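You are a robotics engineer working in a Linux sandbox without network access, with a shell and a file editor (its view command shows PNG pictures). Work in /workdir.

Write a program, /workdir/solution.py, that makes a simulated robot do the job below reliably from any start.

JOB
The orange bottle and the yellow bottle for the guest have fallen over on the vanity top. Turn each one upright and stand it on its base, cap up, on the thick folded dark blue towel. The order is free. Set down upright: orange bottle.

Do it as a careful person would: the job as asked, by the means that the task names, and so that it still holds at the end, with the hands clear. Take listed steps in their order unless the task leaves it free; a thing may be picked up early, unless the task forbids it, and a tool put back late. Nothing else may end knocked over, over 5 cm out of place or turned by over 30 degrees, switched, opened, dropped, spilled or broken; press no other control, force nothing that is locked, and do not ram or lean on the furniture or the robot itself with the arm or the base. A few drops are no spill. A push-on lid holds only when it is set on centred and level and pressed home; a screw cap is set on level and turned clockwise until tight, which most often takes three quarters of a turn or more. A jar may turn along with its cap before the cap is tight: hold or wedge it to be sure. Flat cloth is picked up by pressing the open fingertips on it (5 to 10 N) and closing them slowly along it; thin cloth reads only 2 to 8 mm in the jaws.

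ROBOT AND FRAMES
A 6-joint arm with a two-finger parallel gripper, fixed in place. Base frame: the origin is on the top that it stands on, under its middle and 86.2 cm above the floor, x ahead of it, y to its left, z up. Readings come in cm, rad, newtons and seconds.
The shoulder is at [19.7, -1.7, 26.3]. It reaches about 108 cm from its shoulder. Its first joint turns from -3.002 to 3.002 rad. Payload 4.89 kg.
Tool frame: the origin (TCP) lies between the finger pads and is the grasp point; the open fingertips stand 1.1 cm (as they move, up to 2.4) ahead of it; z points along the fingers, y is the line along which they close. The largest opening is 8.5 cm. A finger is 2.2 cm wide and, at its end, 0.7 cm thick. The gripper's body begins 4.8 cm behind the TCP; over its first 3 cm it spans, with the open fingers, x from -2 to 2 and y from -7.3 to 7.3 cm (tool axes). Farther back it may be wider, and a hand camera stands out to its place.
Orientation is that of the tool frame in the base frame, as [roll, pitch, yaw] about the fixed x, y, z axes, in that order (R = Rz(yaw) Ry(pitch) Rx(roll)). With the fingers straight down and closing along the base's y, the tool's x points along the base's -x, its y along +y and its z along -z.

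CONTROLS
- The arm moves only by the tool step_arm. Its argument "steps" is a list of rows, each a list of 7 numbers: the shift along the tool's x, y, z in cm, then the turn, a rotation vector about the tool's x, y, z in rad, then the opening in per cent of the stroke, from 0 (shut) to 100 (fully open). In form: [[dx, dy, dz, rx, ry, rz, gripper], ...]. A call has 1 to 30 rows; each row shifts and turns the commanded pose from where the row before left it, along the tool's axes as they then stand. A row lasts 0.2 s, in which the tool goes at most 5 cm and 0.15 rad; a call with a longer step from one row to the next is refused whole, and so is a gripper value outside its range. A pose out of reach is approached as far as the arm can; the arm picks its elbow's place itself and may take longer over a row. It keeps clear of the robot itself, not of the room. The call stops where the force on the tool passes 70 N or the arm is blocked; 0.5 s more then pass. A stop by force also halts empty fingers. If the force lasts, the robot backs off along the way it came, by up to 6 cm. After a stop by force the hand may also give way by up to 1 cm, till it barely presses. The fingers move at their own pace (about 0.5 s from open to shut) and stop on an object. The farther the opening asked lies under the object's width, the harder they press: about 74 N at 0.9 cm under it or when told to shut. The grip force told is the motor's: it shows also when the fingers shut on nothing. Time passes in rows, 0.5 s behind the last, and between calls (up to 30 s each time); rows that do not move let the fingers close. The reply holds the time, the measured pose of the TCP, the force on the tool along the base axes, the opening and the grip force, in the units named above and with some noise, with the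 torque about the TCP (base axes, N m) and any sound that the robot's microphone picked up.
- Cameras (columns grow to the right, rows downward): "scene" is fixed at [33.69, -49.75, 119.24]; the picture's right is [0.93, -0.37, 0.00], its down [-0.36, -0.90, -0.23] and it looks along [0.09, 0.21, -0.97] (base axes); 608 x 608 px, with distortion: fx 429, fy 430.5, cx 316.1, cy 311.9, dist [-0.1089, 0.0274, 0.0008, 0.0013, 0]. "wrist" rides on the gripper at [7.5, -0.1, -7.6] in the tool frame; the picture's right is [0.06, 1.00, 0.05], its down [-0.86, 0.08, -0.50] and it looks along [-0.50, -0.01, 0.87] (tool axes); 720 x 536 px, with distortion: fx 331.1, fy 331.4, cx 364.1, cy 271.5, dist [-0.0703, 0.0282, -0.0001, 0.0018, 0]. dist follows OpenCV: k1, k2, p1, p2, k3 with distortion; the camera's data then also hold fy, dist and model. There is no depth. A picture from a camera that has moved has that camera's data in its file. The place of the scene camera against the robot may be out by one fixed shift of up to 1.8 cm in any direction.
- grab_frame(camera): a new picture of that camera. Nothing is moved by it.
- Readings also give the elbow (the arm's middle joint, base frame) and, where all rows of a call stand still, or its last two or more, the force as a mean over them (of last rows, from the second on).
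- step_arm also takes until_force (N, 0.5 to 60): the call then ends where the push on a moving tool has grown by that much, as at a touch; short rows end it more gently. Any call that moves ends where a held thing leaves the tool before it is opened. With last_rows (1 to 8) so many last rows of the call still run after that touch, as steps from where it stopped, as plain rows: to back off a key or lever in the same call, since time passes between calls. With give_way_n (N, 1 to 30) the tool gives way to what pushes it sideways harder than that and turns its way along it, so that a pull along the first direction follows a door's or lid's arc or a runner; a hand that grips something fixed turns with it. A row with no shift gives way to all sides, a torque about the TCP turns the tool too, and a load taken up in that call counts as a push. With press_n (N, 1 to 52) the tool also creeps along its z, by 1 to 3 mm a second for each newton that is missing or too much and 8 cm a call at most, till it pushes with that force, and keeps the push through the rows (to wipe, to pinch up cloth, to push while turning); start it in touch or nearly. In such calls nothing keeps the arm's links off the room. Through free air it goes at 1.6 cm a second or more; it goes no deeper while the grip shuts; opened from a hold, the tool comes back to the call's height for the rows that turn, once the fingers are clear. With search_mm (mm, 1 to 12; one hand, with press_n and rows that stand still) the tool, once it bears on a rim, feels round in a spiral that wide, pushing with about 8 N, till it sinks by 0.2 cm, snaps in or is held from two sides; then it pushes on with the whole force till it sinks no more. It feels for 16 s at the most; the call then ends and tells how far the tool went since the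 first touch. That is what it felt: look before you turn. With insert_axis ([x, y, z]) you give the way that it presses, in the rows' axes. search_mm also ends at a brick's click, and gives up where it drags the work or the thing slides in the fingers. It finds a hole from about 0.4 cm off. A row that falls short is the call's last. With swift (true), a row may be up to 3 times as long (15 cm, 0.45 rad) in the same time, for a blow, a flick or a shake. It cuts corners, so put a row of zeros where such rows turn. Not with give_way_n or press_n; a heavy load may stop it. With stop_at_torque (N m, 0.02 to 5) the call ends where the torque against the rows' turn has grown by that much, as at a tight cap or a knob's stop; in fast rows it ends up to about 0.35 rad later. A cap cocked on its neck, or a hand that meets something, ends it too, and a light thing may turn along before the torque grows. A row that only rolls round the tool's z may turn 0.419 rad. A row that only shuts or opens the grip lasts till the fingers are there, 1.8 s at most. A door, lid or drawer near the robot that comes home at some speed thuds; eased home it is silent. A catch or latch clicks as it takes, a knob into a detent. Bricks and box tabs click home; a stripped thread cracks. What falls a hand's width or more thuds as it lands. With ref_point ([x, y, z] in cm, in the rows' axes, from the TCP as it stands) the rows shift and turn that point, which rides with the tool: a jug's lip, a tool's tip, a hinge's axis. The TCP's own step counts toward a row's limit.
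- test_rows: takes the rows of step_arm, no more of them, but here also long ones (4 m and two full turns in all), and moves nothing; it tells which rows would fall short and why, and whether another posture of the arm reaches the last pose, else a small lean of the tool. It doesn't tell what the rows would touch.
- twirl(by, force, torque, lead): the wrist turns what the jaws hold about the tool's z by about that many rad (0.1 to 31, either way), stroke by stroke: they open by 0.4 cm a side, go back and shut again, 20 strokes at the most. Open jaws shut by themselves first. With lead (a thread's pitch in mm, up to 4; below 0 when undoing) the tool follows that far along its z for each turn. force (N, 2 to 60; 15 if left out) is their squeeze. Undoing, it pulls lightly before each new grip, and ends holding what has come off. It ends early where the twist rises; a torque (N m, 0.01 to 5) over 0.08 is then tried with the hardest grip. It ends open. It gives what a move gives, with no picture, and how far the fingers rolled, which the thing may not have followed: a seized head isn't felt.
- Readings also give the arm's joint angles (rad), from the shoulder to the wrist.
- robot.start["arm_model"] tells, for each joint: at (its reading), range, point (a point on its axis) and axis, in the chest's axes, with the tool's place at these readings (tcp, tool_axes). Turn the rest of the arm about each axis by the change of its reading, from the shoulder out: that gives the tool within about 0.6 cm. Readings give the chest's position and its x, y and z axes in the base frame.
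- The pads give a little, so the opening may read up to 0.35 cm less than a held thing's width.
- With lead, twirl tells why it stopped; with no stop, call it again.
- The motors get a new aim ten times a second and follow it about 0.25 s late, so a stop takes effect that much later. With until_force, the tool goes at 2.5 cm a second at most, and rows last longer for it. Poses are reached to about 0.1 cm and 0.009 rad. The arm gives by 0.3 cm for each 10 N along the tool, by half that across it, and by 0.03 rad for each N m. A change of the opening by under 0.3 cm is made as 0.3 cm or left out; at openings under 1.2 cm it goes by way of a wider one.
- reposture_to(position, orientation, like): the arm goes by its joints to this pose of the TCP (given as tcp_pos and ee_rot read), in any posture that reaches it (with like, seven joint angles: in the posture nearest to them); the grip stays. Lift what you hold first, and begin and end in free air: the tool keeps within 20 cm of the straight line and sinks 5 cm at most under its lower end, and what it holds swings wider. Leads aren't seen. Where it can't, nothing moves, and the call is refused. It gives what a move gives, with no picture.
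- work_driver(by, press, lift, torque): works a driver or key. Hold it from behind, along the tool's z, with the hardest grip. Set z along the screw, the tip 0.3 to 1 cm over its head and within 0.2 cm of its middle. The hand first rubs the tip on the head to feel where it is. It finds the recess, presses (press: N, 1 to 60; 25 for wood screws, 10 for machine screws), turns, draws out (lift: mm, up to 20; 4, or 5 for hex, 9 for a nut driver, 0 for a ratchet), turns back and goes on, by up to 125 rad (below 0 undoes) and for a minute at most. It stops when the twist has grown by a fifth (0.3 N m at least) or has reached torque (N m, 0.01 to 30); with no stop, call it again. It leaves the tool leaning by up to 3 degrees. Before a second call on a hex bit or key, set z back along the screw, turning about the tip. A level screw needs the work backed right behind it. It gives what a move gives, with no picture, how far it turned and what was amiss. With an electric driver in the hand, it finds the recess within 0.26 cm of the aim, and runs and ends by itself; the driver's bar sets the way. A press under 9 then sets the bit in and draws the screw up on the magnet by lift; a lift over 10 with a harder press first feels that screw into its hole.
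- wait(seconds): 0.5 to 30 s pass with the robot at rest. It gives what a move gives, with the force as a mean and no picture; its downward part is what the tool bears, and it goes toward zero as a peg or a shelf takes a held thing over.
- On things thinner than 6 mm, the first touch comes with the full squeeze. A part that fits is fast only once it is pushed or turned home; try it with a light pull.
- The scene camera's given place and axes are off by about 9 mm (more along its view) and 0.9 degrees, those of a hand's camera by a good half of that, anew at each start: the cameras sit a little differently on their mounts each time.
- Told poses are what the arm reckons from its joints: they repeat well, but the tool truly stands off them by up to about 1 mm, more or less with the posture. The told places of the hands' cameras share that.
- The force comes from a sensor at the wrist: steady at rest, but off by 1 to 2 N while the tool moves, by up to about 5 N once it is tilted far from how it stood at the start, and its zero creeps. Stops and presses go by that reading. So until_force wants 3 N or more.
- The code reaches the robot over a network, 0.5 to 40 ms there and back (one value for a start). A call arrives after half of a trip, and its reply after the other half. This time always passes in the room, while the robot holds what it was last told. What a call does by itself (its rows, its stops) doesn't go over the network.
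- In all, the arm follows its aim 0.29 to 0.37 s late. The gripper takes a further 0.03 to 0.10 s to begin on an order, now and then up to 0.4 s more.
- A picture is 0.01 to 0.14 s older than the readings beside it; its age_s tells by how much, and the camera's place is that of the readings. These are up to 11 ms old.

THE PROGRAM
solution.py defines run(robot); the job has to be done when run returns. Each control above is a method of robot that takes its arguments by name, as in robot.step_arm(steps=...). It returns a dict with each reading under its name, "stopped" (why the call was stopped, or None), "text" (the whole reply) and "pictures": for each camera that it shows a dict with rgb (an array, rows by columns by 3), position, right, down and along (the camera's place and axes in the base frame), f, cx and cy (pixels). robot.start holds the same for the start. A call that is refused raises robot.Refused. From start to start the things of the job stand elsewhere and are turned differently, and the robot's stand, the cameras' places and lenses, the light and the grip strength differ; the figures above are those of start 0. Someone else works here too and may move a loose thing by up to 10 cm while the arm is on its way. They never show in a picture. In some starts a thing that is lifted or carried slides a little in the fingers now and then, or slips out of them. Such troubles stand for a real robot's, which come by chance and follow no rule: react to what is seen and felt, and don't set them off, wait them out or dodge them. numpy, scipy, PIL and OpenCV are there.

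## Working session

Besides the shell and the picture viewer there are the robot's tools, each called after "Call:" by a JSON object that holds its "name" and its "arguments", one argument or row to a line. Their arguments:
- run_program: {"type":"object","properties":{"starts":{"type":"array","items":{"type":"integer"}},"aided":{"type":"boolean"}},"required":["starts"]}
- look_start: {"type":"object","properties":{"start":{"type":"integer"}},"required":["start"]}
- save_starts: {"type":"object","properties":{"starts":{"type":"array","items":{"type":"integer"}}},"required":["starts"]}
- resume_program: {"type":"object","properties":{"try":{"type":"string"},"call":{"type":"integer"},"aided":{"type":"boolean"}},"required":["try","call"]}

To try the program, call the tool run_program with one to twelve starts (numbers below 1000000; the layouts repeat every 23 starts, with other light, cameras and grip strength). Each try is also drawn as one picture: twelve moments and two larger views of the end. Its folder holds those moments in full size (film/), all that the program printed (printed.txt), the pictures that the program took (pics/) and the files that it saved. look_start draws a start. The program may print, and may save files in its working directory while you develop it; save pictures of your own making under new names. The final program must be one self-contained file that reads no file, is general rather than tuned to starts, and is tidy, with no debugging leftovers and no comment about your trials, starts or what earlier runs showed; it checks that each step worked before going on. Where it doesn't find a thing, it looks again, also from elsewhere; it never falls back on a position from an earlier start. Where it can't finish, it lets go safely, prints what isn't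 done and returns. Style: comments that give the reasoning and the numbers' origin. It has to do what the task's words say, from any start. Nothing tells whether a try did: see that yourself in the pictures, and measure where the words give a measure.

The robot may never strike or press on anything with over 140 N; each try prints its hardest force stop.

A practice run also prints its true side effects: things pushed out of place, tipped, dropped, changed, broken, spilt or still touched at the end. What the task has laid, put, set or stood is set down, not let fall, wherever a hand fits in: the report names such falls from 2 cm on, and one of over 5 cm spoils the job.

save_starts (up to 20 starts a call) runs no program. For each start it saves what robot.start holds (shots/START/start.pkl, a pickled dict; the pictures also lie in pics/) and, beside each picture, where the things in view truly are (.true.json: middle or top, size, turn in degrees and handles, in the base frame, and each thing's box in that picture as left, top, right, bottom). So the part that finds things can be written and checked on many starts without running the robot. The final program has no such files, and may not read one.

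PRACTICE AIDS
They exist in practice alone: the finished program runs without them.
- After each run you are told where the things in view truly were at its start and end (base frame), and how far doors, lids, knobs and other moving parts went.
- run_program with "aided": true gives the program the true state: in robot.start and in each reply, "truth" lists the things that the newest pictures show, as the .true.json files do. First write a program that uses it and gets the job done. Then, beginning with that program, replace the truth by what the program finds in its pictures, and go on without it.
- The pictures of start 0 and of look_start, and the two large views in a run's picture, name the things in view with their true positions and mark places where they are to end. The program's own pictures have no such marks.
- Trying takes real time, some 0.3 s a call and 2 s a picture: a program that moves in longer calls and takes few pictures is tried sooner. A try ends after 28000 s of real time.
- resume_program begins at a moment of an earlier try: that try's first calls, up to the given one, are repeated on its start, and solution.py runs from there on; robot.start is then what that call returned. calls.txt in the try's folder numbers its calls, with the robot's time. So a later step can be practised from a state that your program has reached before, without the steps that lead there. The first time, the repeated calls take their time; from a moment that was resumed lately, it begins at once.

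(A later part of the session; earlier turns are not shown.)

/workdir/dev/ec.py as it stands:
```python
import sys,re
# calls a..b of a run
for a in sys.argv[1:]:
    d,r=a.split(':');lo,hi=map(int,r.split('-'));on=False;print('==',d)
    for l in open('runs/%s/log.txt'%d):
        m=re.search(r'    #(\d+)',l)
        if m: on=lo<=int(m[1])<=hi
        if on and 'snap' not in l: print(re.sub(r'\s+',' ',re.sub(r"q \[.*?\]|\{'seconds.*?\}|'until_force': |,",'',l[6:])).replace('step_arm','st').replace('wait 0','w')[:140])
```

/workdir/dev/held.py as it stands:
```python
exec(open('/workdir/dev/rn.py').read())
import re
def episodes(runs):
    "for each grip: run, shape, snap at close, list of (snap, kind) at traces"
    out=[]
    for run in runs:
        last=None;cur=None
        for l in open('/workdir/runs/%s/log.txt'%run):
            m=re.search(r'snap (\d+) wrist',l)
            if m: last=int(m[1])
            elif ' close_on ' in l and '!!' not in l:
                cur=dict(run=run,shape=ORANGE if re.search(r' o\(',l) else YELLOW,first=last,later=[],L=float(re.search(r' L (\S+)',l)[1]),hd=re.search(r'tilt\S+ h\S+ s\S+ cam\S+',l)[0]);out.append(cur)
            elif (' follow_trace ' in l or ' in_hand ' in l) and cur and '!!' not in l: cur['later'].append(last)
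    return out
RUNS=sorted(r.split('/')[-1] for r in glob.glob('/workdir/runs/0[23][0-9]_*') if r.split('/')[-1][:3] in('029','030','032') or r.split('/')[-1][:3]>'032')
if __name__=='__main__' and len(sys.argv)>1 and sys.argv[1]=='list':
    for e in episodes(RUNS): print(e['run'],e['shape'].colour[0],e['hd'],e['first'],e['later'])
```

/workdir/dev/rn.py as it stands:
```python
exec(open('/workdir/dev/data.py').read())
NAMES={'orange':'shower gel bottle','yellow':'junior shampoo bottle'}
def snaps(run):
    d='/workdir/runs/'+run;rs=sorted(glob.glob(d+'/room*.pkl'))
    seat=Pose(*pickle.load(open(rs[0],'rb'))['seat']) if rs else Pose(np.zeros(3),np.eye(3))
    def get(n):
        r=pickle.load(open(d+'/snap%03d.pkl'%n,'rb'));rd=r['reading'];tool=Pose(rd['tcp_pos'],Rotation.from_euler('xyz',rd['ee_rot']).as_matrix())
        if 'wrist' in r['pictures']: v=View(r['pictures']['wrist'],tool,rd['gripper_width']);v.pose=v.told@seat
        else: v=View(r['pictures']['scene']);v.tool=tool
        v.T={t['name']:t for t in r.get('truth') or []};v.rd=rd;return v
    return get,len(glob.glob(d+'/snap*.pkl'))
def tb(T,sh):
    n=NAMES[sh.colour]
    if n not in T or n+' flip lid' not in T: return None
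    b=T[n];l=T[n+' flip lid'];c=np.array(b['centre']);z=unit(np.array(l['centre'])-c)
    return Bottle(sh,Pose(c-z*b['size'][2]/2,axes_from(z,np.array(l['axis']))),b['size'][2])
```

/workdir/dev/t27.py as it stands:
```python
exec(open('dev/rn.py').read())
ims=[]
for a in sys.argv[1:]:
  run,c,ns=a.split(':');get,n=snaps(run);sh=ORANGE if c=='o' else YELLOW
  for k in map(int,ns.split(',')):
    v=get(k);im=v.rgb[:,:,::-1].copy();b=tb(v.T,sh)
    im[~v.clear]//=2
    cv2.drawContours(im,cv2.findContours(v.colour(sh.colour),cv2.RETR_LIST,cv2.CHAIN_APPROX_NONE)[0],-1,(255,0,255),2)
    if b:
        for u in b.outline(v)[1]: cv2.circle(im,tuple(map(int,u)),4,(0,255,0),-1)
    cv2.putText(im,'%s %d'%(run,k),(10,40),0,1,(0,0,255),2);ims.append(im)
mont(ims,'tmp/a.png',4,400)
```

Call:
{"name": "run_program", "arguments": {
  "starts": [14,10,11,12,13,0,15,7],
  "aided": true
}}

```text
start 14: the program ran to its end; ended at 241 s after 151 calls; force stops 0; side effects: none; picture: runs/033_start14/film.png
truly, at the start (base frame, cm): shower gel bottle middle [59.3, 16.6, 1.2], turned 92.0 degrees; folded hand towel middle [40.1, 6.5, 1.6]; junior shampoo bottle middle [102.0, 37.9, 17.7], turned -175.0 degrees
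truly, at the end (base frame, cm): shower gel bottle middle [39.5, 9.4, 11.0], turned 83.0 degrees; folded hand towel middle [40.1, 6.4, 1.2]; junior shampoo bottle middle [38.8, 3.4, 12.0], turned -7.0 degrees; junior shampoo bottle flip lid middle [38.6, 4.0, 22.7], turned to -0.0 degrees (shut 0.0, open 150.0); shower gel bottle flip lid middle [39.6, 8.9, 20.7], turned to -0.0 degrees (shut 0.0, open 150.0)
truly, parts that move: junior shampoo bottle flip lid turns from 0 (shut) to 150 (open) degrees: -0 at the start, -0 to -0 on the way, -0 at the end; right mirror door turns from 0 (shut) to 105 (open) degrees: 0 at the start, 0 to 0 on the way, 0 at the end; shower gel bottle flip lid turns from 0 (shut) to 150 (open) degrees: 0 at the start, 0 to 0 on the way, -0 at the end; top left vanity drawer slides from 0 (shut) to 647 (open) mm: 0 at the start, 0 to 0 on the way, 0 at the end; top right vanity drawer slides from 0 (shut) to 647 (open) mm: 0 at the start, 0 to 0 on the way, 0 at the end; hair dryer switch slides from 0 (shut) to 19 (open) mm: -0 at the start, -0 to -0 on the way, -0 at the end; toothbrush button slides from 0 (shut) to 2 (open) mm: -0 at the start, -0 to -0 on the way, -0 at the end; spray bottle trigger turns from 0 (shut) to 20 (open) degrees: -0 at the start, -0 to -0 on the way, -0 at the end

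start 10: the program ran to its end; ended at 234 s after 156 calls; force stops 0; side effects: none; picture: runs/033_start10/film.png
truly, at the start (base frame, cm): shower gel bottle middle [56.7, 5.3, 3.2], turned 86.0 degrees; folded hand towel middle [36.3, -4.5, 2.1]; junior shampoo bottle middle [98.9, 15.5, 18.9], turned 175.0 degrees; shower gel bottle flip lid middle [46.3, 5.6, 3.2], turned to 0.0 degrees (shut 0.0, open 150.0); toilet roll middle [64.3, 23.9, 4.5], turned 112.0 degrees; face cloth middle [40.0, 28.7, -0.2], its own corners [[55.6, 42.3, -0.4], [26.8, 44.9, -0.1], [24.4, 15.1, -0.2], [53.9, 13.5, -0.1]], 100% lying open; scrubbing brush middle [77.5, 6.5, 3.8], turned -88.0 degrees
truly, at the end (base frame, cm): shower gel bottle middle [39.9, -5.7, 12.4], turned 157.0 degrees; folded hand towel middle [36.3, -4.5, 1.6]; junior shampoo bottle middle [34.0, -3.0, 13.3], turned -114.0 degrees; junior shampoo bottle flip lid middle [34.8, -2.6, 24.9], turned to -0.0 degrees (shut 0.0, open 150.0); shower gel bottle flip lid middle [39.7, -5.3, 22.9], turned to -0.0 degrees (shut 0.0, open 150.0); measuring jug middle [14.3, 23.9, 7.0], turned 64.0 degrees; face cloth middle [40.0, 28.7, -0.2], its own corners [[55.6, 42.3, -0.4], [26.8, 44.9, -0.1], [24.4, 15.1, -0.2], [53.9, 13.5, -0.1]], 100% lying open; toilet roll middle [64.3, 23.9, 4.5], turned 112.0 degrees; spray bottle trigger middle [8.7, 46.3, 23.1], turned to -0.0 degrees (shut 0.0, open 20.0)
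truly, parts that move: shower gel bottle flip lid turns from 0 (shut) to 150 (open) degrees: 0 at the start, 0 to 0 on the way, -0 at the end; junior shampoo bottle flip lid turns from 0 (shut) to 150 (open) degrees: -0 at the start, -0 to -0 on the way, -0 at the end; top left vanity drawer slides from 0 (shut) to 645 (open) mm: 0 at the start, 0 to 0 on the way, 0 at the end; second left vanity drawer slides from 0 (shut) to 645 (open) mm: -0 at the start, -0 to -0 on the way, -0 at the end; hair dryer switch slides from 0 (shut) to 19 (open) mm: -0 at the start, -0 to -0 on the way, -0 at the end; top right vanity drawer slides from 0 (shut) to 645 (open) mm: 0 at the start, 0 to 0 on the way, 0 at the end; toothbrush button slides from 0 (shut) to 2 (open) mm: -0 at the start, -0 to -0 on the way, -0 at the end; spray bottle trigger turns from 0 (shut) to 20 (open) degrees: -0 at the start, -0 to -0 on the way, -0 at the end

start 11: the program ran to its end; ended at 552 s after 323 calls; force stops 0; side effects: none; picture: runs/033_start11/film.png
truly, at the start (base frame, cm): shower gel bottle middle [59.9, 1.9, 1.5], turned 85.0 degrees; folded hand towel middle [35.6, 0.5, 1.7]; junior shampoo bottle middle [95.4, 18.0, 18.6], turned 178.0 degrees; shower gel bottle flip lid middle [49.5, 2.8, 1.5], turned to 0.0 degrees (shut 0.0, open 150.0); toilet roll middle [65.1, 24.4, 4.4], turned 68.0 degrees
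truly, at the end (base frame, cm): shower gel bottle middle [40.1, 1.4, 11.7], turned 1.0 degrees; folded hand towel middle [36.9, 0.5, 1.1]; junior shampoo bottle middle [33.6, 2.6, 12.5], turned -87.0 degrees; junior shampoo bottle flip lid middle [34.2, 4.8, 23.9], turned to -0.0 degrees (shut 0.0, open 150.0); shower gel bottle flip lid middle [39.7, 1.2, 22.1], turned to -0.0 degrees (shut 0.0, open 150.0); face cloth middle [35.7, 28.6, -0.6], its own corners [[50.8, 43.0, -0.7], [21.7, 44.3, -0.4], [20.7, 14.3, -0.6], [50.4, 14.0, -0.4]], 100% lying open; left mirror door middle [23.0, 47.3, 67.6], turned to 0.0 degrees (shut 0.0, open 105.0)
truly, parts that move: shower gel bottle flip lid turns from 0 (shut) to 150 (open) degrees: 0 at the start, 0 to 0 on the way, -0 at the end; junior shampoo bottle flip lid turns from 0 (shut) to 150 (open) degrees: -0 at the start, -0 to -0 on the way, -0 at the end; hair dryer switch slides from 0 (shut) to 19 (open) mm: -0 at the start, -0 to -0 on the way, -0 at the end; toothbrush button slides from 0 (shut) to 2 (open) mm: -0 at the start, -0 to -0 on the way, -0 at the end; spray bottle trigger turns from 0 (shut) to 20 (open) degrees: -0 at the start, -0 to -0 on the way, -0 at the end; left mirror door turns from 0 (shut) to 105 (open) degrees: 0 at the start, 0 to 0 on the way, 0 at the end; top left vanity drawer slides from 0 (shut) to 648 (open) mm: 0 at the start, 0 to 0 on the way, 0 at the end

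start 12: the program ran to its end; ended at 280 s after 210 calls; force stops 0; side effects: none; picture: runs/033_start12/film.png
truly, at the start (base frame, cm): shower gel bottle middle [46.4, -46.8, 1.2], turned 45.0 degrees; folded hand towel middle [23.8, -24.9, 1.7]; junior shampoo bottle middle [84.6, -66.1, 17.5], turned 129.0 degrees; spray bottle trigger middle [45.0, 19.6, 22.5], turned to -0.0 degrees (shut 0.0, open 20.0); left mirror door middle [59.4, 6.8, 66.6], turned to 0.0 degrees (shut 0.0, open 105.0); measuring jug middle [29.1, 5.1, 6.6], turned -64.0 degrees; face cloth middle [53.7, -14.8, -0.6], its own corners [[74.6, -17.0, 0.0], [56.3, 5.8, -0.5], [33.3, -12.9, -0.6], [52.3, -35.3, -0.4]], 100% lying open; spray bottle middle [48.6, 20.9, 13.1], turned 19.0 degrees; bath salts lid middle [72.0, -1.4, 7.4], turned 139.0 degrees
truly, at the end (base frame, cm): shower gel bottle middle [26.5, -26.3, 11.4], turned 145.0 degrees; folded hand towel middle [23.8, -24.9, 1.4]; junior shampoo bottle middle [21.4, -23.2, 12.3], turned -125.0 degrees; junior shampoo bottle flip lid middle [21.5, -23.7, 22.8], turned to -0.0 degrees (shut 0.0, open 150.0); shower gel bottle flip lid middle [26.2, -25.8, 20.9], turned to -0.0 degrees (shut 0.0, open 150.0)
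truly, parts that move: spray bottle trigger turns from 0 (shut) to 20 (open) degrees: -0 at the start, -0 to -0 on the way, -0 at the end; left mirror door turns from 0 (shut) to 105 (open) degrees: 0 at the start, 0 to 0 on the way, 0 at the end; junior shampoo bottle flip lid turns from 0 (shut) to 150 (open) degrees: -0 at the start, -0 to -0 on the way, -0 at the end; right mirror door turns from 0 (shut) to 105 (open) degrees: 0 at the start, 0 to 0 on the way, 0 at the end; shower gel bottle flip lid turns from 0 (shut) to 150 (open) degrees: 0 at the start, 0 to 0 on the way, -0 at the end; hair dryer switch slides from 0 (shut) to 19 (open) mm: -0 at the start, -0 to -0 on the way, -0 at the end; toothbrush button slides from 0 (shut) to 2 (open) mm: -0 at the start, -0 to -0 on the way, -0 at the end

start 13: the program ran to its end; ended at 600 s after 590 calls; force stops 0; side effects: spare shampoo tipped; spare shampoo was dropped, not set down; picture: runs/033_start13/film.png
truly, at the start (base frame, cm): shower gel bottle middle [58.4, 10.3, 2.5], turned 92.0 degrees; folded hand towel middle [47.8, -4.5, 1.7]; junior shampoo bottle middle [98.3, 25.2, 17.8], turned -178.0 degrees
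truly, at the end (base frame, cm): shower gel bottle middle [61.4, 13.8, 1.3], turned 62.0 degrees; folded hand towel middle [47.5, -4.4, 1.2]; junior shampoo bottle middle [31.2, -6.8, 3.1], turned -69.0 degrees; measuring jug middle [10.5, 24.1, 6.7], turned 51.0 degrees; shower gel bottle flip lid middle [52.8, 18.4, 1.3], turned to -0.0 degrees (shut 0.0, open 150.0); face cloth middle [37.9, 31.6, -0.6], its own corners [[52.5, 46.8, 0.3], [22.7, 46.3, -0.5], [24.0, 16.1, -0.7], [53.7, 18.6, -0.8]], 100% lying open; junior shampoo bottle flip lid middle [21.2, -10.6, 1.5], turned to -0.0 degrees (shut 0.0, open 150.0)
truly, parts that move: junior shampoo bottle flip lid turns from 0 (shut) to 150 (open) degrees: -0 at the start, -0 to -0 on the way, -0 at the end; hair dryer switch slides from 0 (shut) to 19 (open) mm: -0 at the start, -0 to -0 on the way, -0 at the end; shower gel bottle flip lid turns from 0 (shut) to 150 (open) degrees: 0 at the start, 0 to 0 on the way, -0 at the end; toothbrush button slides from 0 (shut) to 2 (open) mm: -0 at the start, -0 to -0 on the way, -0 at the end; right mirror door turns from 0 (shut) to 105 (open) degrees: 0 at the start, 0 to 0 on the way, 0 at the end; spray bottle trigger turns from 0 (shut) to 20 (open) degrees: -0 at the start, -0 to -0 on the way, -0 at the end
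Not done: the yellow bottle was not seen to stand on the towel (no way was found to move the yellow bottle).
Not done: the orange bottle was not seen to stand on the towel (no way was found to move the yellow bottle).

start 0: the program ran to its end; ended at 938 s after 607 calls; force stops 1, the hardest at 82 N; side effects: spare shampoo tipped; scrubbing brush was pushed out of place; picture: runs/033_start0/film.png
truly, at the start (base frame, cm): shower gel bottle middle [42.6, -27.9, 3.1], turned -129.0 degrees; folded hand towel middle [17.4, -22.4, 2.3]; junior shampoo bottle middle [81.6, -48.3, 17.5], turned 136.0 degrees
truly, at the end (base frame, cm): shower gel bottle middle [45.8, -25.2, 8.4], turned 49.0 degrees; folded hand towel middle [17.3, -22.4, 2.3]; junior shampoo bottle middle [43.8, -32.8, 2.1], turned -109.0 degrees; shower gel bottle flip lid middle [45.8, -25.3, 17.5], turned to -0.0 degrees (shut 0.0, open 150.0); scrubbing brush middle [64.4, -44.7, 4.0], turned -113.0 degrees; junior shampoo bottle flip lid middle [34.3, -29.5, 2.2], turned to 0.0 degrees (shut 0.0, open 150.0)
truly, parts that move: junior shampoo bottle flip lid turns from 0 (shut) to 150 (open) degrees: -0 at the start, -0 to 49.6 on the way, 0 at the end; hair dryer switch slides from 0 (shut) to 18 (open) mm: -0 at the start, -0 to -0 on the way, -0 at the end; right mirror door turns from 0 (shut) to 105 (open) degrees: 0 at the start, 0 to 0 on the way, 0 at the end; shower gel bottle flip lid turns from 0 (shut) to 150 (open) degrees: 0 at the start, 0 to 0 on the way, -0 at the end; top left vanity drawer slides from 0 (shut) to 615 (open) mm: 0 at the start, 0 to 0 on the way, 0 at the end; top right vanity drawer slides from 0 (shut) to 615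 (open) mm: 0 at the start, 0 to 0 on the way, 0 at the end; toothbrush button slides from 0 (shut) to 2 (open) mm: -0 at the start, -0 to -0 on the way, -0 at the end
Not done: the yellow bottle was not seen to stand on the towel (there is no clear way for the hand).
Not done: the orange bottle was not seen to stand on the towel (there is no clear way for the hand).

start 15: the program ran to its end; ended at 237 s after 150 calls; force stops 0; side effects: none; picture: runs/033_start15/film.png
truly, at the start (base frame, cm): shower gel bottle middle [53.4, -17.2, 2.2], turned 91.0 degrees; folded hand towel middle [84.8, -0.7, 2.6]; junior shampoo bottle middle [14.7, -26.2, 18.7], turned 1.0 degrees; junior shampoo bottle flip lid middle [14.7, -26.3, 29.4], turned to -0.0 degrees (shut 0.0, open 150.0); scrubbing brush middle [36.9, -14.7, 4.5], turned 91.0 degrees; shower gel bottle flip lid middle [63.0, -17.0, 2.3], turned to 0.0 degrees (shut 0.0, open 150.0); bath salts lid middle [41.4, 5.1, 8.6], turned 51.0 degrees; wide-tooth comb middle [55.0, -49.3, 0.4], turned 1.0 degrees; hair dryer middle [18.1, -33.1, 3.2], turned 1.0 degrees; right mirror door middle [49.4, -52.5, 69.6], turned to 0.0 degrees (shut 0.0, open 105.0); bath salts jar middle [41.4, 5.1, 4.5], turned 51.0 degrees; tissue middle [34.3, -55.7, 3.6], its own corners [[24.8, -61.9, 3.0], [44.7, -60.2, 3.0], [44.4, -56.2, 7.0], [24.5, -57.9, 7.1]], 55% lying open
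truly, at the end (base frame, cm): shower gel bottle middle [81.7, 0.6, 11.7], turned 144.0 degrees; folded hand towel middle [84.9, -0.8, 2.2]; junior shampoo bottle middle [86.6, -3.2, 12.7], turned -117.0 degrees; junior shampoo bottle flip lid middle [85.6, -3.8, 23.2], turned to -0.0 degrees (shut 0.0, open 150.0); shower gel bottle flip lid middle [81.7, -0.1, 21.2], turned to -0.0 degrees (shut 0.0, open 150.0); measuring jug middle [100.9, -26.3, 7.8], turned -118.0 degrees; face cloth middle [76.0, -33.6, 0.3], its own corners [[61.0, -49.6, 0.5], [91.1, -48.8, 0.4], [90.6, -18.2, 0.3], [60.3, -19.4, 0.5]], 100% lying open
truly, parts that move: junior shampoo bottle flip lid turns from 0 (shut) to 150 (open) degrees: -0 at the start, -0 to -0 on the way, -0 at the end; shower gel bottle flip lid turns from 0 (shut) to 150 (open) degrees: 0 at the start, 0 to 0 on the way, -0 at the end; right mirror door turns from 0 (shut) to 105 (open) degrees: 0 at the start, 0 to 0 on the way, 0 at the end; left mirror door turns from 0 (shut) to 105 (open) degrees: 0 at the start, 0 to 0 on the way, 0 at the end; top left vanity drawer slides from 0 (shut) to 660 (open) mm: 0 at the start, 0 to 0 on the way, 0 at the end; second left vanity drawer slides from 0 (shut) to 660 (open) mm: 0 at the start, 0 to 0 on the way, 0 at the end; hair dryer switch slides from 0 (shut) to 19 (open) mm: -0 at the start, -0 to -0 on the way, -0 at the end; top right vanity drawer slides from 0 (shut) to 660 (open) mm: 0 at the start, 0 to 0 on the way, 0 at the end

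start 7: the program ran to its end; ended at 900 s after 537 calls; force stops 0; side effects: spare shampoo tipped; spare shampoo was dropped, not set down; picture: runs/033_start7/film.png
truly, at the start (base frame, cm): shower gel bottle middle [38.8, -34.8, 1.9], turned 41.0 degrees; folded hand towel middle [14.6, -23.1, 2.4]; junior shampoo bottle middle [78.2, -54.6, 17.0], turned 131.0 degrees; face cloth middle [47.8, -8.1, 0.3], its own corners [[66.8, -9.7, 1.3], [49.7, 11.0, 0.4], [28.7, -6.9, 0.2], [47.1, -27.1, 0.4]], 100% lying open; bath salts lid middle [63.2, 6.9, 7.7], turned 152.0 degrees; measuring jug middle [27.5, 5.2, 7.0], turned -60.0 degrees; lid middle [53.2, 15.2, 4.6], turned -62.0 degrees; bath salts jar middle [63.2, 6.9, 4.1], turned 152.0 degrees; body butter jar middle [53.2, 15.2, 2.3], turned -62.0 degrees; left mirror door middle [52.3, 12.3, 62.8], turned to 0.0 degrees (shut 0.0, open 105.0); spray bottle middle [41.7, 25.0, 13.0], turned 21.0 degrees; shower gel bottle flip lid middle [33.1, -28.2, 2.0], turned to 0.0 degrees (shut 0.0, open 150.0); wide-tooth comb middle [70.6, -13.3, 0.3], turned 133.0 degrees; teaspoon middle [74.7, -6.0, 0.6], turned 108.0 degrees; rubber duck middle [25.8, 22.8, 3.6], turned -89.0 degrees
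truly, at the end (base frame, cm): shower gel bottle middle [30.5, -42.2, 8.3], turned 95.0 degrees; folded hand towel middle [14.6, -23.1, 2.4]; junior shampoo bottle middle [37.9, -26.4, 2.0], turned 6.0 degrees; left mirror door middle [52.3, 12.3, 62.8], turned to 0.0 degrees (shut 0.0, open 105.0); measuring jug middle [27.5, 5.2, 7.0], turned -60.0 degrees; right mirror door middle [76.2, -15.5, 62.8], turned to 0.0 degrees (shut 0.0, open 105.0); bath salts lid middle [63.2, 6.9, 7.7], turned 152.0 degrees; face cloth middle [47.7, -7.7, 0.3], its own corners [[66.8, -9.8, 1.3], [50.1, 11.2, 0.4], [28.7, -6.1, 0.2], [45.9, -26.2, 0.4]], 99% lying open; lid middle [53.2, 15.2, 4.6], turned -62.0 degrees; spray bottle middle [41.7, 25.0, 13.0], turned 21.0 degrees
truly, parts that move: left mirror door turns from 0 (shut) to 105 (open) degrees: 0 at the start, 0 to 0 on the way, 0 at the end; shower gel bottle flip lid turns from 0 (shut) to 150 (open) degrees: 0 at the start, 0 to 0 on the way, -0 at the end; right mirror door turns from 0 (shut) to 105 (open) degrees: 0 at the start, 0 to 0 on the way, 0 at the end; junior shampoo bottle flip lid turns from 0 (shut) to 150 (open) degrees: -0 at the start, -0 to 103.5 on the way, 87 at the end; hair dryer switch slides from 0 (shut) to 17 (open) mm: -0 at the start, -0 to -0 on the way, -0 at the end; toothbrush button slides from 0 (shut) to 1 (open) mm: -0 at the start, -0 to -0 on the way, -0 at the end
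Not done: the yellow bottle was not seen to stand on the towel (there is no clear way for the hand).
Not done: the orange bottle was not seen to stand on the towel (there is no clear way for the hand).
```

```bash
cd /workdir; python dev/ew.py 033_start14 033_start10 033_start12 033_start15 033_start11 | cut -c1-420
```

```text
== 033_start14 
 34.8 0.50 tilt10.0 h0.420 s0.40 cam+1 w 6.43 uv [ 5.52 -16.9 ]  90 [#45s w6.5 O0] (-0.3,0.5) (-0.6,1.0) stand_on_top OK 
 86.0 1.29 tilt25.0 h0.670 s-0.40 cam+1 w 4.52 uv [-3.35 1.05]  (0.4,1.1) [#72s w4.8 Y50] [#73s w4.8 Y4] (0.1,-3.9) (-0.7,-4.7) LOOK stand_first OK 
 170.6 0.02 tilt5.0 h0.670 s-0.80 cam+1 w 4.08 uv [3.32 0.79]  (0.0,0.0) (0.0,0.0) (-0.6,-0.1) [#130s w4.6 O3] LOOK stand_second OK
== 033_start10 
 33.8 0.05 tilt10.0 h0.420 s0.40 cam+1 w 4.26 uv [-17.55 -16.4 ]  90 [#44s w4.4 O1] (1.5,0.4) (0.7,0.2) (2.7,0.3) stand_on_top OK 
 86.3 0.84 tilt20.0 h0.720 s-0.40 cam-1 w 4.74 uv [ 3.76 -0.28]  (0.5,0.1) [#78s w4.8 Y3] (0.0,-4.8) (-0.4,-5.0) [#90s w5.3 Y6] LOOK stand_first OK 
 164.3 0.08 tilt10.0 h0.670 s-0.40 cam+1 w 4.44 uv [-3.98 0.24]  (0.2,0.5) (-0.2,0.5) (0.3,0.7) LOOK stand_second OK
== 033_start12 
 39.2 0.18 tilt30.0 h0.420 s0.40 cam+1 w 6.32 uv [-24.02 -8.04]  90 [#45s w6.4 O0] (0.4,0.8) (-0.4,1.1) stand_on_top OK 
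 92.2 1.07 tilt30.0 h0.670 s-0.40 cam-1 w 4.44 uv [3.1 1.53]  (0.3,0.4) [#105s w4.4 Y4] (0.1,-4.7) (0.0,-4.7) !!164.6 'the hand ended 6.8 cm short of its goal (not stopped)') !!164.6 'the hand ended 6.8 cm short of its goal (not stopped)') !!171.4 'the hand ended 6.3 cm short of its goal (not stopped)') 
 206.2 0.06 tilt10.0 h0.670 s-0.80 cam+1 w 4.04 uv [-2.68 -1.54]  (-0.8,0.4) (0.0,0.0) (0.0,0.0) [#189s w4.6 Y7] [#190s w4.6 O3 Y3] LOOK stand_second OK
== 033_start15 
 35.1 0.19 tilt40.0 h0.420 s0.80 cam-1 w 6.39 uv [23.85 26.74]  89 [#44s w6.4 O0] (0.0,0.0) (0.6,0.1) stand_on_top OK 
 86.6 0.75 tilt20.0 h0.670 s-0.40 cam+1 w 4.49 uv [-3.38 0.85]  (0.0,0.0) [#70s w4.8 Y5] (0.1,5.4) (-0.3,5.1) LOOK stand_first OK 
 161.2 0.24 tilt20.0 h0.670 s-0.80 cam+1 w 4.05 uv [ 3.11 -0.58]  (0.0,0.0) [#116s w4.2 O32] [#117s w4.2 O2] (0.2,-1.3) (-0.1,-0.8) [#130s w4.6 O5 Y10] [#131s w4.6 Y6] LOOK stand_second OK
== 033_start11 
 34.3 0.12 tilt10.0 h0.420 s0.00 cam+1 w 6.96 uv [-20.5 8. ]  90 [#45s w7.1 O0] (0.0,0.0) (-0.1,0.5) stand_on_top OK 
 92.9 0.82 tilt20.0 h0.670 s0.00 cam-1 w 4.90 uv [ 3.71 -0.62]  (0.5,0.0) [#71s w4.8 Y4] (0.6,-5.0) (-0.5,-4.7) [#85s w5.3 Y7] LOOK stand_first OK 
 174.4 0.08 tilt10.0 h0.670 s-0.40 cam+1 w 4.43 uv [-3.84 -0.24]  (-0.1,0.5) (0.0,0.0) (-0.1,0.5) [#134s w5.0 O3 Y10] [#135s w5.0 Y6] [#141s w7.6 O26 Y35] [#143s w8.5 O89 Y100] LOOK stand_second OK 
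 257.9 4.19 tilt30.0 h0.760 s0.40 cam-1 w 7.83 uv [-19.25 -1. ]  83 [#169s w8.4 Y10] (-0.1,7.8) (-0.6,7.5) [#177s w8.4 Y7] [#178s w8.5 Y2] !!308.7 'the yellow bottle is not where it was') LOOK recover OK 
 327.8 2.04 tilt10.0 h0.480 s0.00 cam+1 w 7.20 uv [-25.31 11. ]  89 [#211s w7.2 O26] [#212s w7.2 O0] (0.0,0.0) (0.0,0.0) stand_on_top OK 
 381.9 0.66 tilt25.0 h0.670 s0.00 cam+1 w 4.90 uv [3.78 0.17]  (0.7,-0.0) [#241s w4.9 Y58] [#242s w4.9 Y5] (-0.0,-4.5) (0.0,-4.4) [#258s w5.9 Y8] LOOK stand_first OK 
 475.0 0.10 tilt10.0 h0.670 s-0.40 cam+1 w 4.48 uv [-3.49 -1.48]  (0.3,0.5) (0.0,0.6) (-0.6,0.0) [#296s w4.6 Y11] [#302s w5.0 O3 Y14] [#303s w5.0 Y11] LOOK stand_second OK
```

```bash
cd /workdir && python dev/ew.py 033_start13 033_start0 033_start7 | cut -c1-520
```

```text
== 033_start13 
 38.1 0.86 tilt10.0 h0.480 s0.40 cam+1 w 4.01 uv [20.25 8.5 ]  90 !!66.2 'the orange bottle slid to the fingertips and was put back') LOOK recover OK 
 87.6 0.89 tilt10.0 h0.480 s0.40 cam+1 w 4.03 uv [21.01 6.5 ]  90 [#70s w4.1 O3] (2.7,1.2) (3.2,0.9) [#79w w4.7 O0] stand_on_top OK 
 129.1 0.85 tilt20.0 h0.720 s-0.40 cam-1 w 4.37 uv [-3.41 0.88]  (0.5,-0.0) [#97s w4.5 Y4] (-3.3,-4.6) (-2.8,-4.9) LOOK stand_first OK 
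 209.2 0.06 tilt10.0 h0.670 s-0.80 cam+1 w 4.10 uv [ 2.93 -0.96]  (0.0,0.0) (0.0,0.0) [#146s w4.2 O3 Y11] (3.0,0.0) !!242.4 'the bottle did not come down on the towel') [#152s w4.2 Y102] (-0.6,-0.5) (-0.7,-1.1) (-0.1,-1.2) [#164s w4.7 O21] (-6.7,-19.4) (-6.0,-17.7) put_down OK [#173s w8.5 O26] [#174s w8.5 O90] LOOK recover OK !!331.1 'no way was found to move the yellow bottle') LOOK recover OK !!364.1 'no way was found to move the yellow bottle') LOOK recover OK !!381.8 'no way was found to move the yellow bottle'
== 033_start0 
 37.5 0.05 tilt10.0 h0.420 s0.00 cam+1 w 3.70 uv [-25.45 -8.33]  90 [#44s w3.8 O1] (-0.9,0.0) (-2.2,-0.3) stand_on_top OK 
 88.5 1.53 tilt25.0 h0.670 s-0.40 cam+1 w 4.26 uv [3.13 1.15]  (-0.6,1.1) [#82s w4.2 Y54] [#83s w4.2 Y4] (-3.0,-4.8) (-3.1,-4.7) !!137.0 'the bottle did not come down on the towel') (-2.6,0.1) (-3.0,0.4) [#102s w4.8 Y0] put_down OK LOOK recover OK 
 212.3 0.02 tilt0.0 h0.670 s-0.40 cam+1 w 4.24 uv [2.79 1.83]  (0.3,0.5) [#163s w4.2 Y4] (0.0,-4.0) (0.0,-4.0) !!246.8 'the bottle did not come down on the towel') [#173s w0.0 Y87] LEFT put_down OK LOOK recover OK 
 308.5 0.84 tilt10.0 h0.420 s0.00 cam+1 w 7.38 uv [-20.69 6.86]  91 [#230s w7.3 Y16] [#231s w7.3 Y1] (1.1,0.6) (0.3,0.5) stand_on_top OK 
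 362.9 0.02 tilt0.0 h0.670 s-0.40 cam+1 w 4.26 uv [3.14 1.16]  (0.2,-0.8) [#257s w4.0 Y7] (-0.2,6.1) (-4.2,6.4) !!395.3 'the bottle did not come down on the towel') (-4.7,2.1) [#271s w4.0 Y4] (-3.8,1.3) [#276s w4.6 Y0] put_down OK LOOK recover OK 
 473.3 0.02 tilt0.0 h0.670 s-0.40 cam+1 w 4.25 uv [3.12 1.19]  (0.4,-0.4) [#337s w4.2 Y5] (-0.4,4.5) (0.2,4.6) !!508.6 'the bottle did not come down on the towel') [#348s w4.2 Y2] (1.7,0.2) [#351s w1.6 Y17] LEFT put_down OK [#352s w8.5 Y90] LOOK recover OK 
 575.9 1.68 tilt0.0 h0.420 s0.40 cam+1 w 7.42 uv [-25.19 2.92]  LEFT !!595.0 'the yellow bottle has slipped out of the fingers') LOOK recover OK 
 617.8 1.03 tilt0.0 h0.420 s0.00 cam+1 w 7.35 uv [-24.31 8.34]  85 [#431s w7.3 Y1] (-0.4,-5.1) (0.6,-5.1) stand_on_top OK 
 662.3 0.03 tilt5.0 h0.670 s-0.40 cam+1 w 4.25 uv [3.1 1.26]  (-0.0,-4.9) [#457s w4.2 Y5] (-0.5,-0.1) (0.5,0.1) !!695.5 'the bottle did not come down on the towel') (3.5,-5.3) (2.4,-5.5) [#475s w4.2 Y2] put_down OK LOOK recover OK 
 743.1 0.02 tilt0.0 h0.670 s-0.40 cam+1 w 4.27 uv [3.11 1.26]  (-0.3,-4.1) [#508s w4.2 Y6] (3.6,-0.3) (3.0,0.2) !!775.3 'the bottle did not come down on the towel') [#519s w4.2 Y3] (3.5,-4.6) (3.0,-4.7) [#527s w4.6 Y0] put_down OK LOOK None recover OK 
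 822.7 0.06 tilt10.0 h0.670 s-0.80 cam+1 w 3.87 uv [2.99 1.21]  [#549s w8.5 Y90] !!833.4 'the hand ended 6.0 cm short of its goal (stopped in row 22: the fo LOOK recover OK 
 850.8 0.83 tilt10.0 h0.420 s0.40 cam+1 w 7.33 uv [-24.99 3.52]  89 LEFT !!871.6 'the yellow bottle has slipped out of the fingers') LOOK recover OK 
 892.7 0.85 tilt20.0 h0.420 s0.40 cam+1 w 7.31 uv [-28.42 4.86]  90 LEFT !!919.6 'the yellow bottle has slipped out of the fingers') !!923.2 'there is no clear way for the hand') !!923.2 'no way was found to move the yellow bottle') !!930.7 'there is no clear way for the hand') !!930.7 'no way was found to move the yellow bottle') !!938.3 'there is no clear way for the hand')
== 033_start7 
 80.2 0.31 tilt20.0 h0.420 s0.80 cam+1 w 5.86 uv [ 6. -18.5]  89 [#75s w5.9 O1] (-0.7,0.6) (0.0,0.0) [#81s w5.9 O8] [#83s w6.4 O2] stand_on_top OK 
 126.7 1.49 tilt40.0 h0.670 s-0.40 cam-1 w 4.13 uv [2.38 2.22]  (0.4,-0.4) [#108s w4.1 Y5] (-2.2,4.5) (-1.7,5.1) !!163.2 'the bottle did not come down on the towel') [#120s w4.1 Y2] (-2.4,0.6) (-2.4,0.6) put_down OK LOOK recover OK 
 240.6 0.06 tilt10.0 h0.670 s-0.80 cam+1 w 4.10 uv [ 2.48 -2.1 ]  (0.0,0.0) [#190s w4.0 Y5] (0.1,4.7) (0.1,4.7) !!275.6 'the bottle did not come down on the towel') [#200s w4.0 Y1] (-1.2,0.5) (-0.6,-0.1) put_down OK LOOK recover OK 
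 358.6 0.14 tilt15.0 h0.670 s-0.80 cam+1 w 4.11 uv [2.37 2.21]  (-0.0,0.6) [#271s w4.0 Y5] (0.0,5.3) (-0.5,4.6) !!395.1 'the bottle did not come down on the towel') [#281s w4.0 Y2] (-1.9,0.2) (-1.7,-0.4) put_down OK LOOK recover OK 
 477.1 0.07 tilt10.0 h0.670 s-0.80 cam+1 w 4.07 uv [2.37 2.21]  (0.6,0.1) [#351s w4.0 Y5] (-1.1,4.6) (-0.6,5.3) !!511.1 'the bottle did not come down on the towel') [#361s w4.0 Y1] (-1.2,0.6) (-0.6,0.0) put_down OK LOOK recover OK 
 562.8 0.14 tilt10.0 h0.670 s-0.80 cam+1 w 4.12 uv [2.38 2.22]  (0.0,0.6) [#404s w0.9 Y15] LEFT !!584.7 'the yellow bottle has slipped out of the fingers') [#405s w8.5 Y90] !!604.1 'there is no clear way for the hand') 
 604.1 0.47 tilt10.0 h0.670 s-0.80 cam+1 w 4.14 uv [2.39 2.23]  !!620.7 'the yellow bottle is not where it was') !!637.0 'there is no clear way for the hand') 
 637.0 0.47 tilt10.0 h0.670 s-0.80 cam+1 w 4.14 uv [2.39 2.23]  !!653.4 'the yellow bottle is not where it was') !!669.6 'there is no clear way for the hand') 
 669.6 0.47 tilt10.0 h0.670 s-0.80 cam+1 w 4.14 uv [2.39 2.23]  !!686.2 'the yellow bottle is not where it was') !!702.6 'there is no clear way for the hand') 
 702.6 0.47 tilt10.0 h0.670 s-0.80 cam+1 w 4.14 uv [2.39 2.23]  !!719.1 'the yellow bottle is not where it was') !!735.3 'there is no clear way for the hand') 
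 735.3 0.47 tilt10.0 h0.670 s-0.80 cam+1 w 4.14 uv [2.39 2.23]  !!752.0 'the yellow bottle is not where it was') !!768.4 'there is no clear way for the hand') 
 768.4 0.47 tilt10.0 h0.670 s-0.80 cam+1 w 4.14 uv [2.39 2.23]  !!785.1 'the yellow bottle is not where it was') !!801.5 'there is no clear way for the hand') 
 801.5 0.47 tilt10.0 h0.670 s-0.80 cam+1 w 4.14 uv [2.39 2.23]  !!818.1 'the yellow bottle is not where it was') !!834.5 'there is no clear way for the hand') 
 834.5 0.47 tilt10.0 h0.670 s-0.80 cam+1 w 4.14 uv [2.39 2.23]  !!851.0 'the yellow bottle is not where it was') !!867.2 'there is no clear way for the hand') 
 867.2 0.47 tilt10.0 h0.670 s-0.80 cam+1 w 4.14 uv [2.39 2.23]  !!884.0 'the yellow bottle is not where it was') !!900.4 'there is no clear way for the hand')
```

```bash
cd /workdir; grep survey runs/033_start0/log.txt | head -2; python dev/ec.py 033_start0:86-93 033_start0:168-173 033_start7:113-118 | cut -c1-170; grep survey runs/033_start7/log.txt | head -3
```

```text
  37.5 survey (11s) table -0.10 towel (18.5,-22.7,5.4)(20.7,16.7) [17.4, -22.4, 2.3] 
 212.3 survey (6s) table -0.12 towel (19.1,-23.1,5.4)(18.8,16.6) [17.4, -22.4, 2.3] 
== 033_start0
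 #87 st 5 {15} [16.5 -21.5 23.75] F [1.9 -0.5 -4.0] w 4.21 62.50 s0 j5 
 #88 w [16.5 -21.52 23.75] F [1.73 -0.38 -3.88] w 4.21 62.40 s0 j5 
 check_hold in_hand tilt24.8 h0.680 s-0.82 cam+1 y(16-2220) lean 4.7 L 19.0 | err(-0.6-0.10.0) ax(3.30.0) yaw1 true(-3.1-4.7) L 19.1 
 #90 w [16.5 -21.52 23.75] F [1.73 -0.36 -3.88] w 4.21 62.30 s0 j5 
 #91 st 29 {10.08} [16.45 -21.45 22.82] F [2.1 0.3 -1.0] w 4.21 62.90 s0 j6 stopped in row 6: the force on the tool changed by as much as wa
 #92 w [16.46 -21.46 22.83] F [2.13 0.35 -0.99] w 4.21 63.10 s0 j6 
 !! stand_first Trouble('the bottle did not come down on the towel') 
 #93 st 9 {15} [16.44 -21.5 26.74] F [1.3 -0.5 -4.2] w 4.21 61.70 s0 j6 
== 033_start0
 #169 w [16.9 -22.63 23.46] F [2.24 0.5 -4.1] w 4.21 73.40 s0 j4 
 #170 st 29 {10.030000000000001} [16.96 -22.63 22.63] F [1.8 0.9 -2.9] w 4.21 73.20 s0 j5 stopped in row 5: the force on the tool changed by
 #171 w [16.96 -22.64 22.63] F [2.04 0.73 -3.48] w 4.21 73.50 s0 j5 
 !! stand_first Trouble('the bottle did not come down on the towel') 
 #172 st 9 {15} [16.93 -22.7 26.58] F [2.4 0.2 -4.4] w 4.21 73.20 s0 j5 
 #173 st 14 [35.89 -45.09 21.21] F [2.4 0.2 -2.0] w 0.00 53.90 s0 j87 stopped in row 13: the held thing left the tool; the commanded pose is
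 put_down DONE 
== 033_start7
 #113 st 5 {15} [15.81 -22.93 23.4] F [1.5 1.1 -6.9] w 4.06 41.30 s0 j5 
 #114 w [15.79 -22.92 23.38] F [1.59 1.13 -7.0] w 4.06 42.30 s0 j5 
 check_hold in_hand tilt39.5 h0.672 s-0.36 cam-1 y(16-2320) lean 5.1 L 18.4 | err(0.1-0.10.7) ax(1.9-0.1) yaw-0 true(-1.75.1) L 18.5 
 #116 w [15.79 -22.92 23.38] F [1.56 1.18 -7.0] w 4.06 42.80 s0 j5 
 #117 st 29 {14.68} [15.85 -23.01 22.89] F [1.1 1.2 -2.2] w 4.06 42.40 s0 j6 stopped in row 5: the force on the tool changed by as much as w
 #118 w [15.86 -23.0 22.9] F [0.95 1.29 -2.17] w 4.06 42.40 s0 j6 
 !! stand_first Trouble('the bottle did not come down on the towel') 
  37.1 survey (12s) table -0.03 towel None [14.6, -23.1, 2.4] 
  80.2 survey (6s) table 0.04 towel (15.9,-25.1,5.5)(17.0,17.0) [14.6, -23.1, 2.4] 
 240.6 survey (6s) table -0.05 towel (15.9,-25.3,5.4)(17.1,16.1) [14.6, -23.1, 2.4] 
```

View /workdir/start0/pics/000_scene.png

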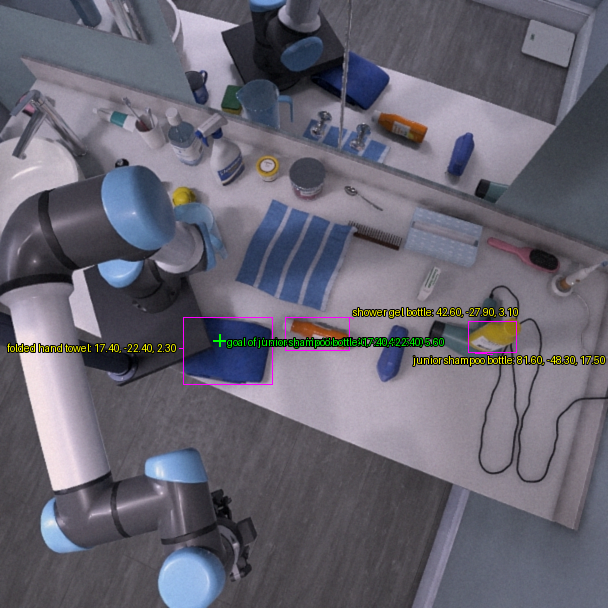

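```bash
cd /workdir && python dev/ec.py 033_start11:126-142 033_start11:249-260 033_start13:141-152 | cut -c1-150
```

```text
== 033_start11
 #127 w [40.86 0.35 23.05] F [0.59 1.37 -3.18] w 4.60 77.10 s0 j7 
 #128 st 30 {13.45} [38.99 0.75 14.67] F [1.8 1.8 5.5] w 4.60 76.90 s0 j7 stopped in row 27: the force on the tool changed by as much as was
 #129 w [38.99 0.78 14.67] F [1.63 1.61 5.28] w 4.60 77.90 s0 j8 
 #130 st 2 [38.94 0.74 14.8] F [2.0 1.5 2.8] w 4.60 77.40 s0 j7 
 #131 w [38.94 0.74 14.8] F [1.85 1.58 3.08] w 4.60 78.00 s0 j7 
 #132 st 1 [38.96 0.83 14.88] F [1.8 1.1 2.2] w 4.60 77.00 s0 j7 
 #133 w [38.98 0.8 14.86] F [1.64 1.13 2.4] w 4.60 77.40 s0 j7 
 #134 st 3 [39.02 0.77 14.86] F [1.4 1.16 2.22] w 5.00 0.10 s3 j10 
 #135 st 7 {6} [37.75 1.05 14.93] F [2.4 1.5 4.9] w 5.00 0.10 s2 j6 
 #136 w [37.75 1.05 14.93] F [2.25 1.47 4.56] w 5.00 0.00 s2 j6 
 #137 st 3 [37.76 1.13 14.96] F [2.03 1.29 4.07] w 5.60 0.00 s2 j6 
 #138 w [37.76 1.13 14.96] F [1.97 1.28 3.99] w 5.60 0.10 s2 j6 
 #139 st 3 [37.73 1.07 14.89] F [2.3 1.38 4.24] w 7.60 0.10 s2 j6 
 #140 w [37.73 1.07 14.89] F [2.23 1.39 4.37] w 7.60 0.10 s2 j6 
 #141 st 10 [45.33 -0.61 16.15] F [0.7 1.6 -1.5] w 7.60 0.20 s26 j35 
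 #142 st 3 [45.33 -0.61 16.2] F [1.03 1.55 -1.2] w 8.51 0.20 s25 j37 
== 033_start11
 #249 st 29 {16.62} [34.22 0.43 16.27] F [-0.8 -0.9 5.5] w 4.88 76.80 s0 j5 stopped in row 26: the force on the tool changed by as much as w
 #250 w [34.22 0.43 16.27] F [-0.68 -0.83 5.63] w 4.88 76.70 s0 j5 
 #251 st 1 [34.22 0.44 16.29] F [-0.7 -0.5 4.2] w 4.88 76.50 s0 j5 
 #252 w [34.22 0.43 16.29] F [-0.8 -0.71 3.91] w 4.88 76.70 s0 j5 
 #253 st 1 [34.23 0.45 16.38] F [-0.5 -0.8 3.5] w 4.88 76.90 s0 j5 
 #254 w [34.23 0.45 16.38] F [-0.58 -0.59 3.38] w 4.88 77.00 s0 j5 
 #255 st 3 [34.23 0.46 16.36] F [-0.4 -0.73 2.79] w 5.28 0.70 s0 j7 
 #256 st 1 {6} [34.23 0.45 16.27] F [-0.6 -0.9 3.0] w 5.28 0.50 s0 j7 
 #257 w [34.23 0.45 16.27] F [-0.46 -0.75 2.86] w 5.28 0.20 s0 j7 
 #258 st 3 [34.22 0.45 16.27] F [-0.7 -0.82 2.84] w 5.87 0.10 s0 j8 
 #259 w [34.22 0.45 16.27] F [-0.76 -0.85 2.81] w 5.87 0.10 s0 j8 
 #260 st 3 [34.22 0.45 16.27] F [-0.77 -0.85 2.81] w 7.88 0.00 s0 j8 
== 033_start13
 #141 w [67.91 4.12 15.35] F [1.81 6.33 -0.95] w 4.12 40.80 s0 j6 
 check_hold in_hand tilt9.8 h0.667 s-0.88 cam+1 o(68312) lean 0.4 L 18.1 | err(-0.00.04.0) ax(-0.1-0.4) yaw0 true(0.00.0) L 18.4 
 #143 st 15 [53.91 -5.84 22.24] F [-1.6 3.7 -5.2] w 4.12 40.40 s0 j6 
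 #144 w [53.91 -5.88 22.29] F [-1.28 3.78 -5.41] w 4.12 40.80 s0 j6 
 check_hold in_hand tilt9.8 h0.667 s-0.88 cam+1 o(55-619) lean 0.3 L 18.1 | err(0.0-0.04.1) ax(-0.2-0.1) yaw0 true(0.00.0) L 18.4 
 #146 st 3 {15} [51.85 -5.47 22.28] F [-1.2 3.7 -4.9] w 4.20 36.90 s3 j11 
 #147 w [51.85 -5.47 22.29] F [-1.11 3.67 -4.98] w 4.20 37.60 s3 j11 
 check_hold in_hand tilt9.8 h0.667 s-0.88 cam+1 o(53-619) lean 0.3 L 18.1 | err(-0.4-0.04.2) ax(-3.2-0.1) yaw0 true(3.00.0) L 18.4 
 #149 w [51.85 -5.47 22.29] F [-1.13 3.65 -4.96] w 4.20 37.40 s3 j11 
 #150 st 29 {9.5} [50.47 -5.17 17.89] F [-0.4 3.8 1.8] w 4.23 36.20 s2 j9 stopped in row 15: the force on the tool changed by as much as was
 #151 w [50.48 -5.17 17.89] F [-0.31 4.2 1.81] w 4.23 36.40 s2 j9 
 !! stand_second Trouble('the bottle did not come down on the towel') 
 #152 st 9 {15} [50.53 -5.13 21.85] F [-1.5 3.9 -5.6] w 4.20 36.90 s2 j102 
```

```bash
cd /workdir && python dev/held.py list | grep 033_start13; python dev/t27.py 033_start13:o:37,38,39,40 030_start9:o:31,32 032_start2:o:31,32
```

```text
033_start13 o tilt10.9 h0.478 s0.35 cam+1 13 [14]
033_start13 o tilt10.4 h0.479 s0.38 cam+1 20 [21, 22, 23]
033_start13 y tilt19.8 h0.725 s-0.39 cam-1 26 [27, 28, 29]
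033_start13 o tilt9.8 h0.667 s-0.88 cam+1 35 [36, 37, 38, 39, 40, 41, 42, 43]
```

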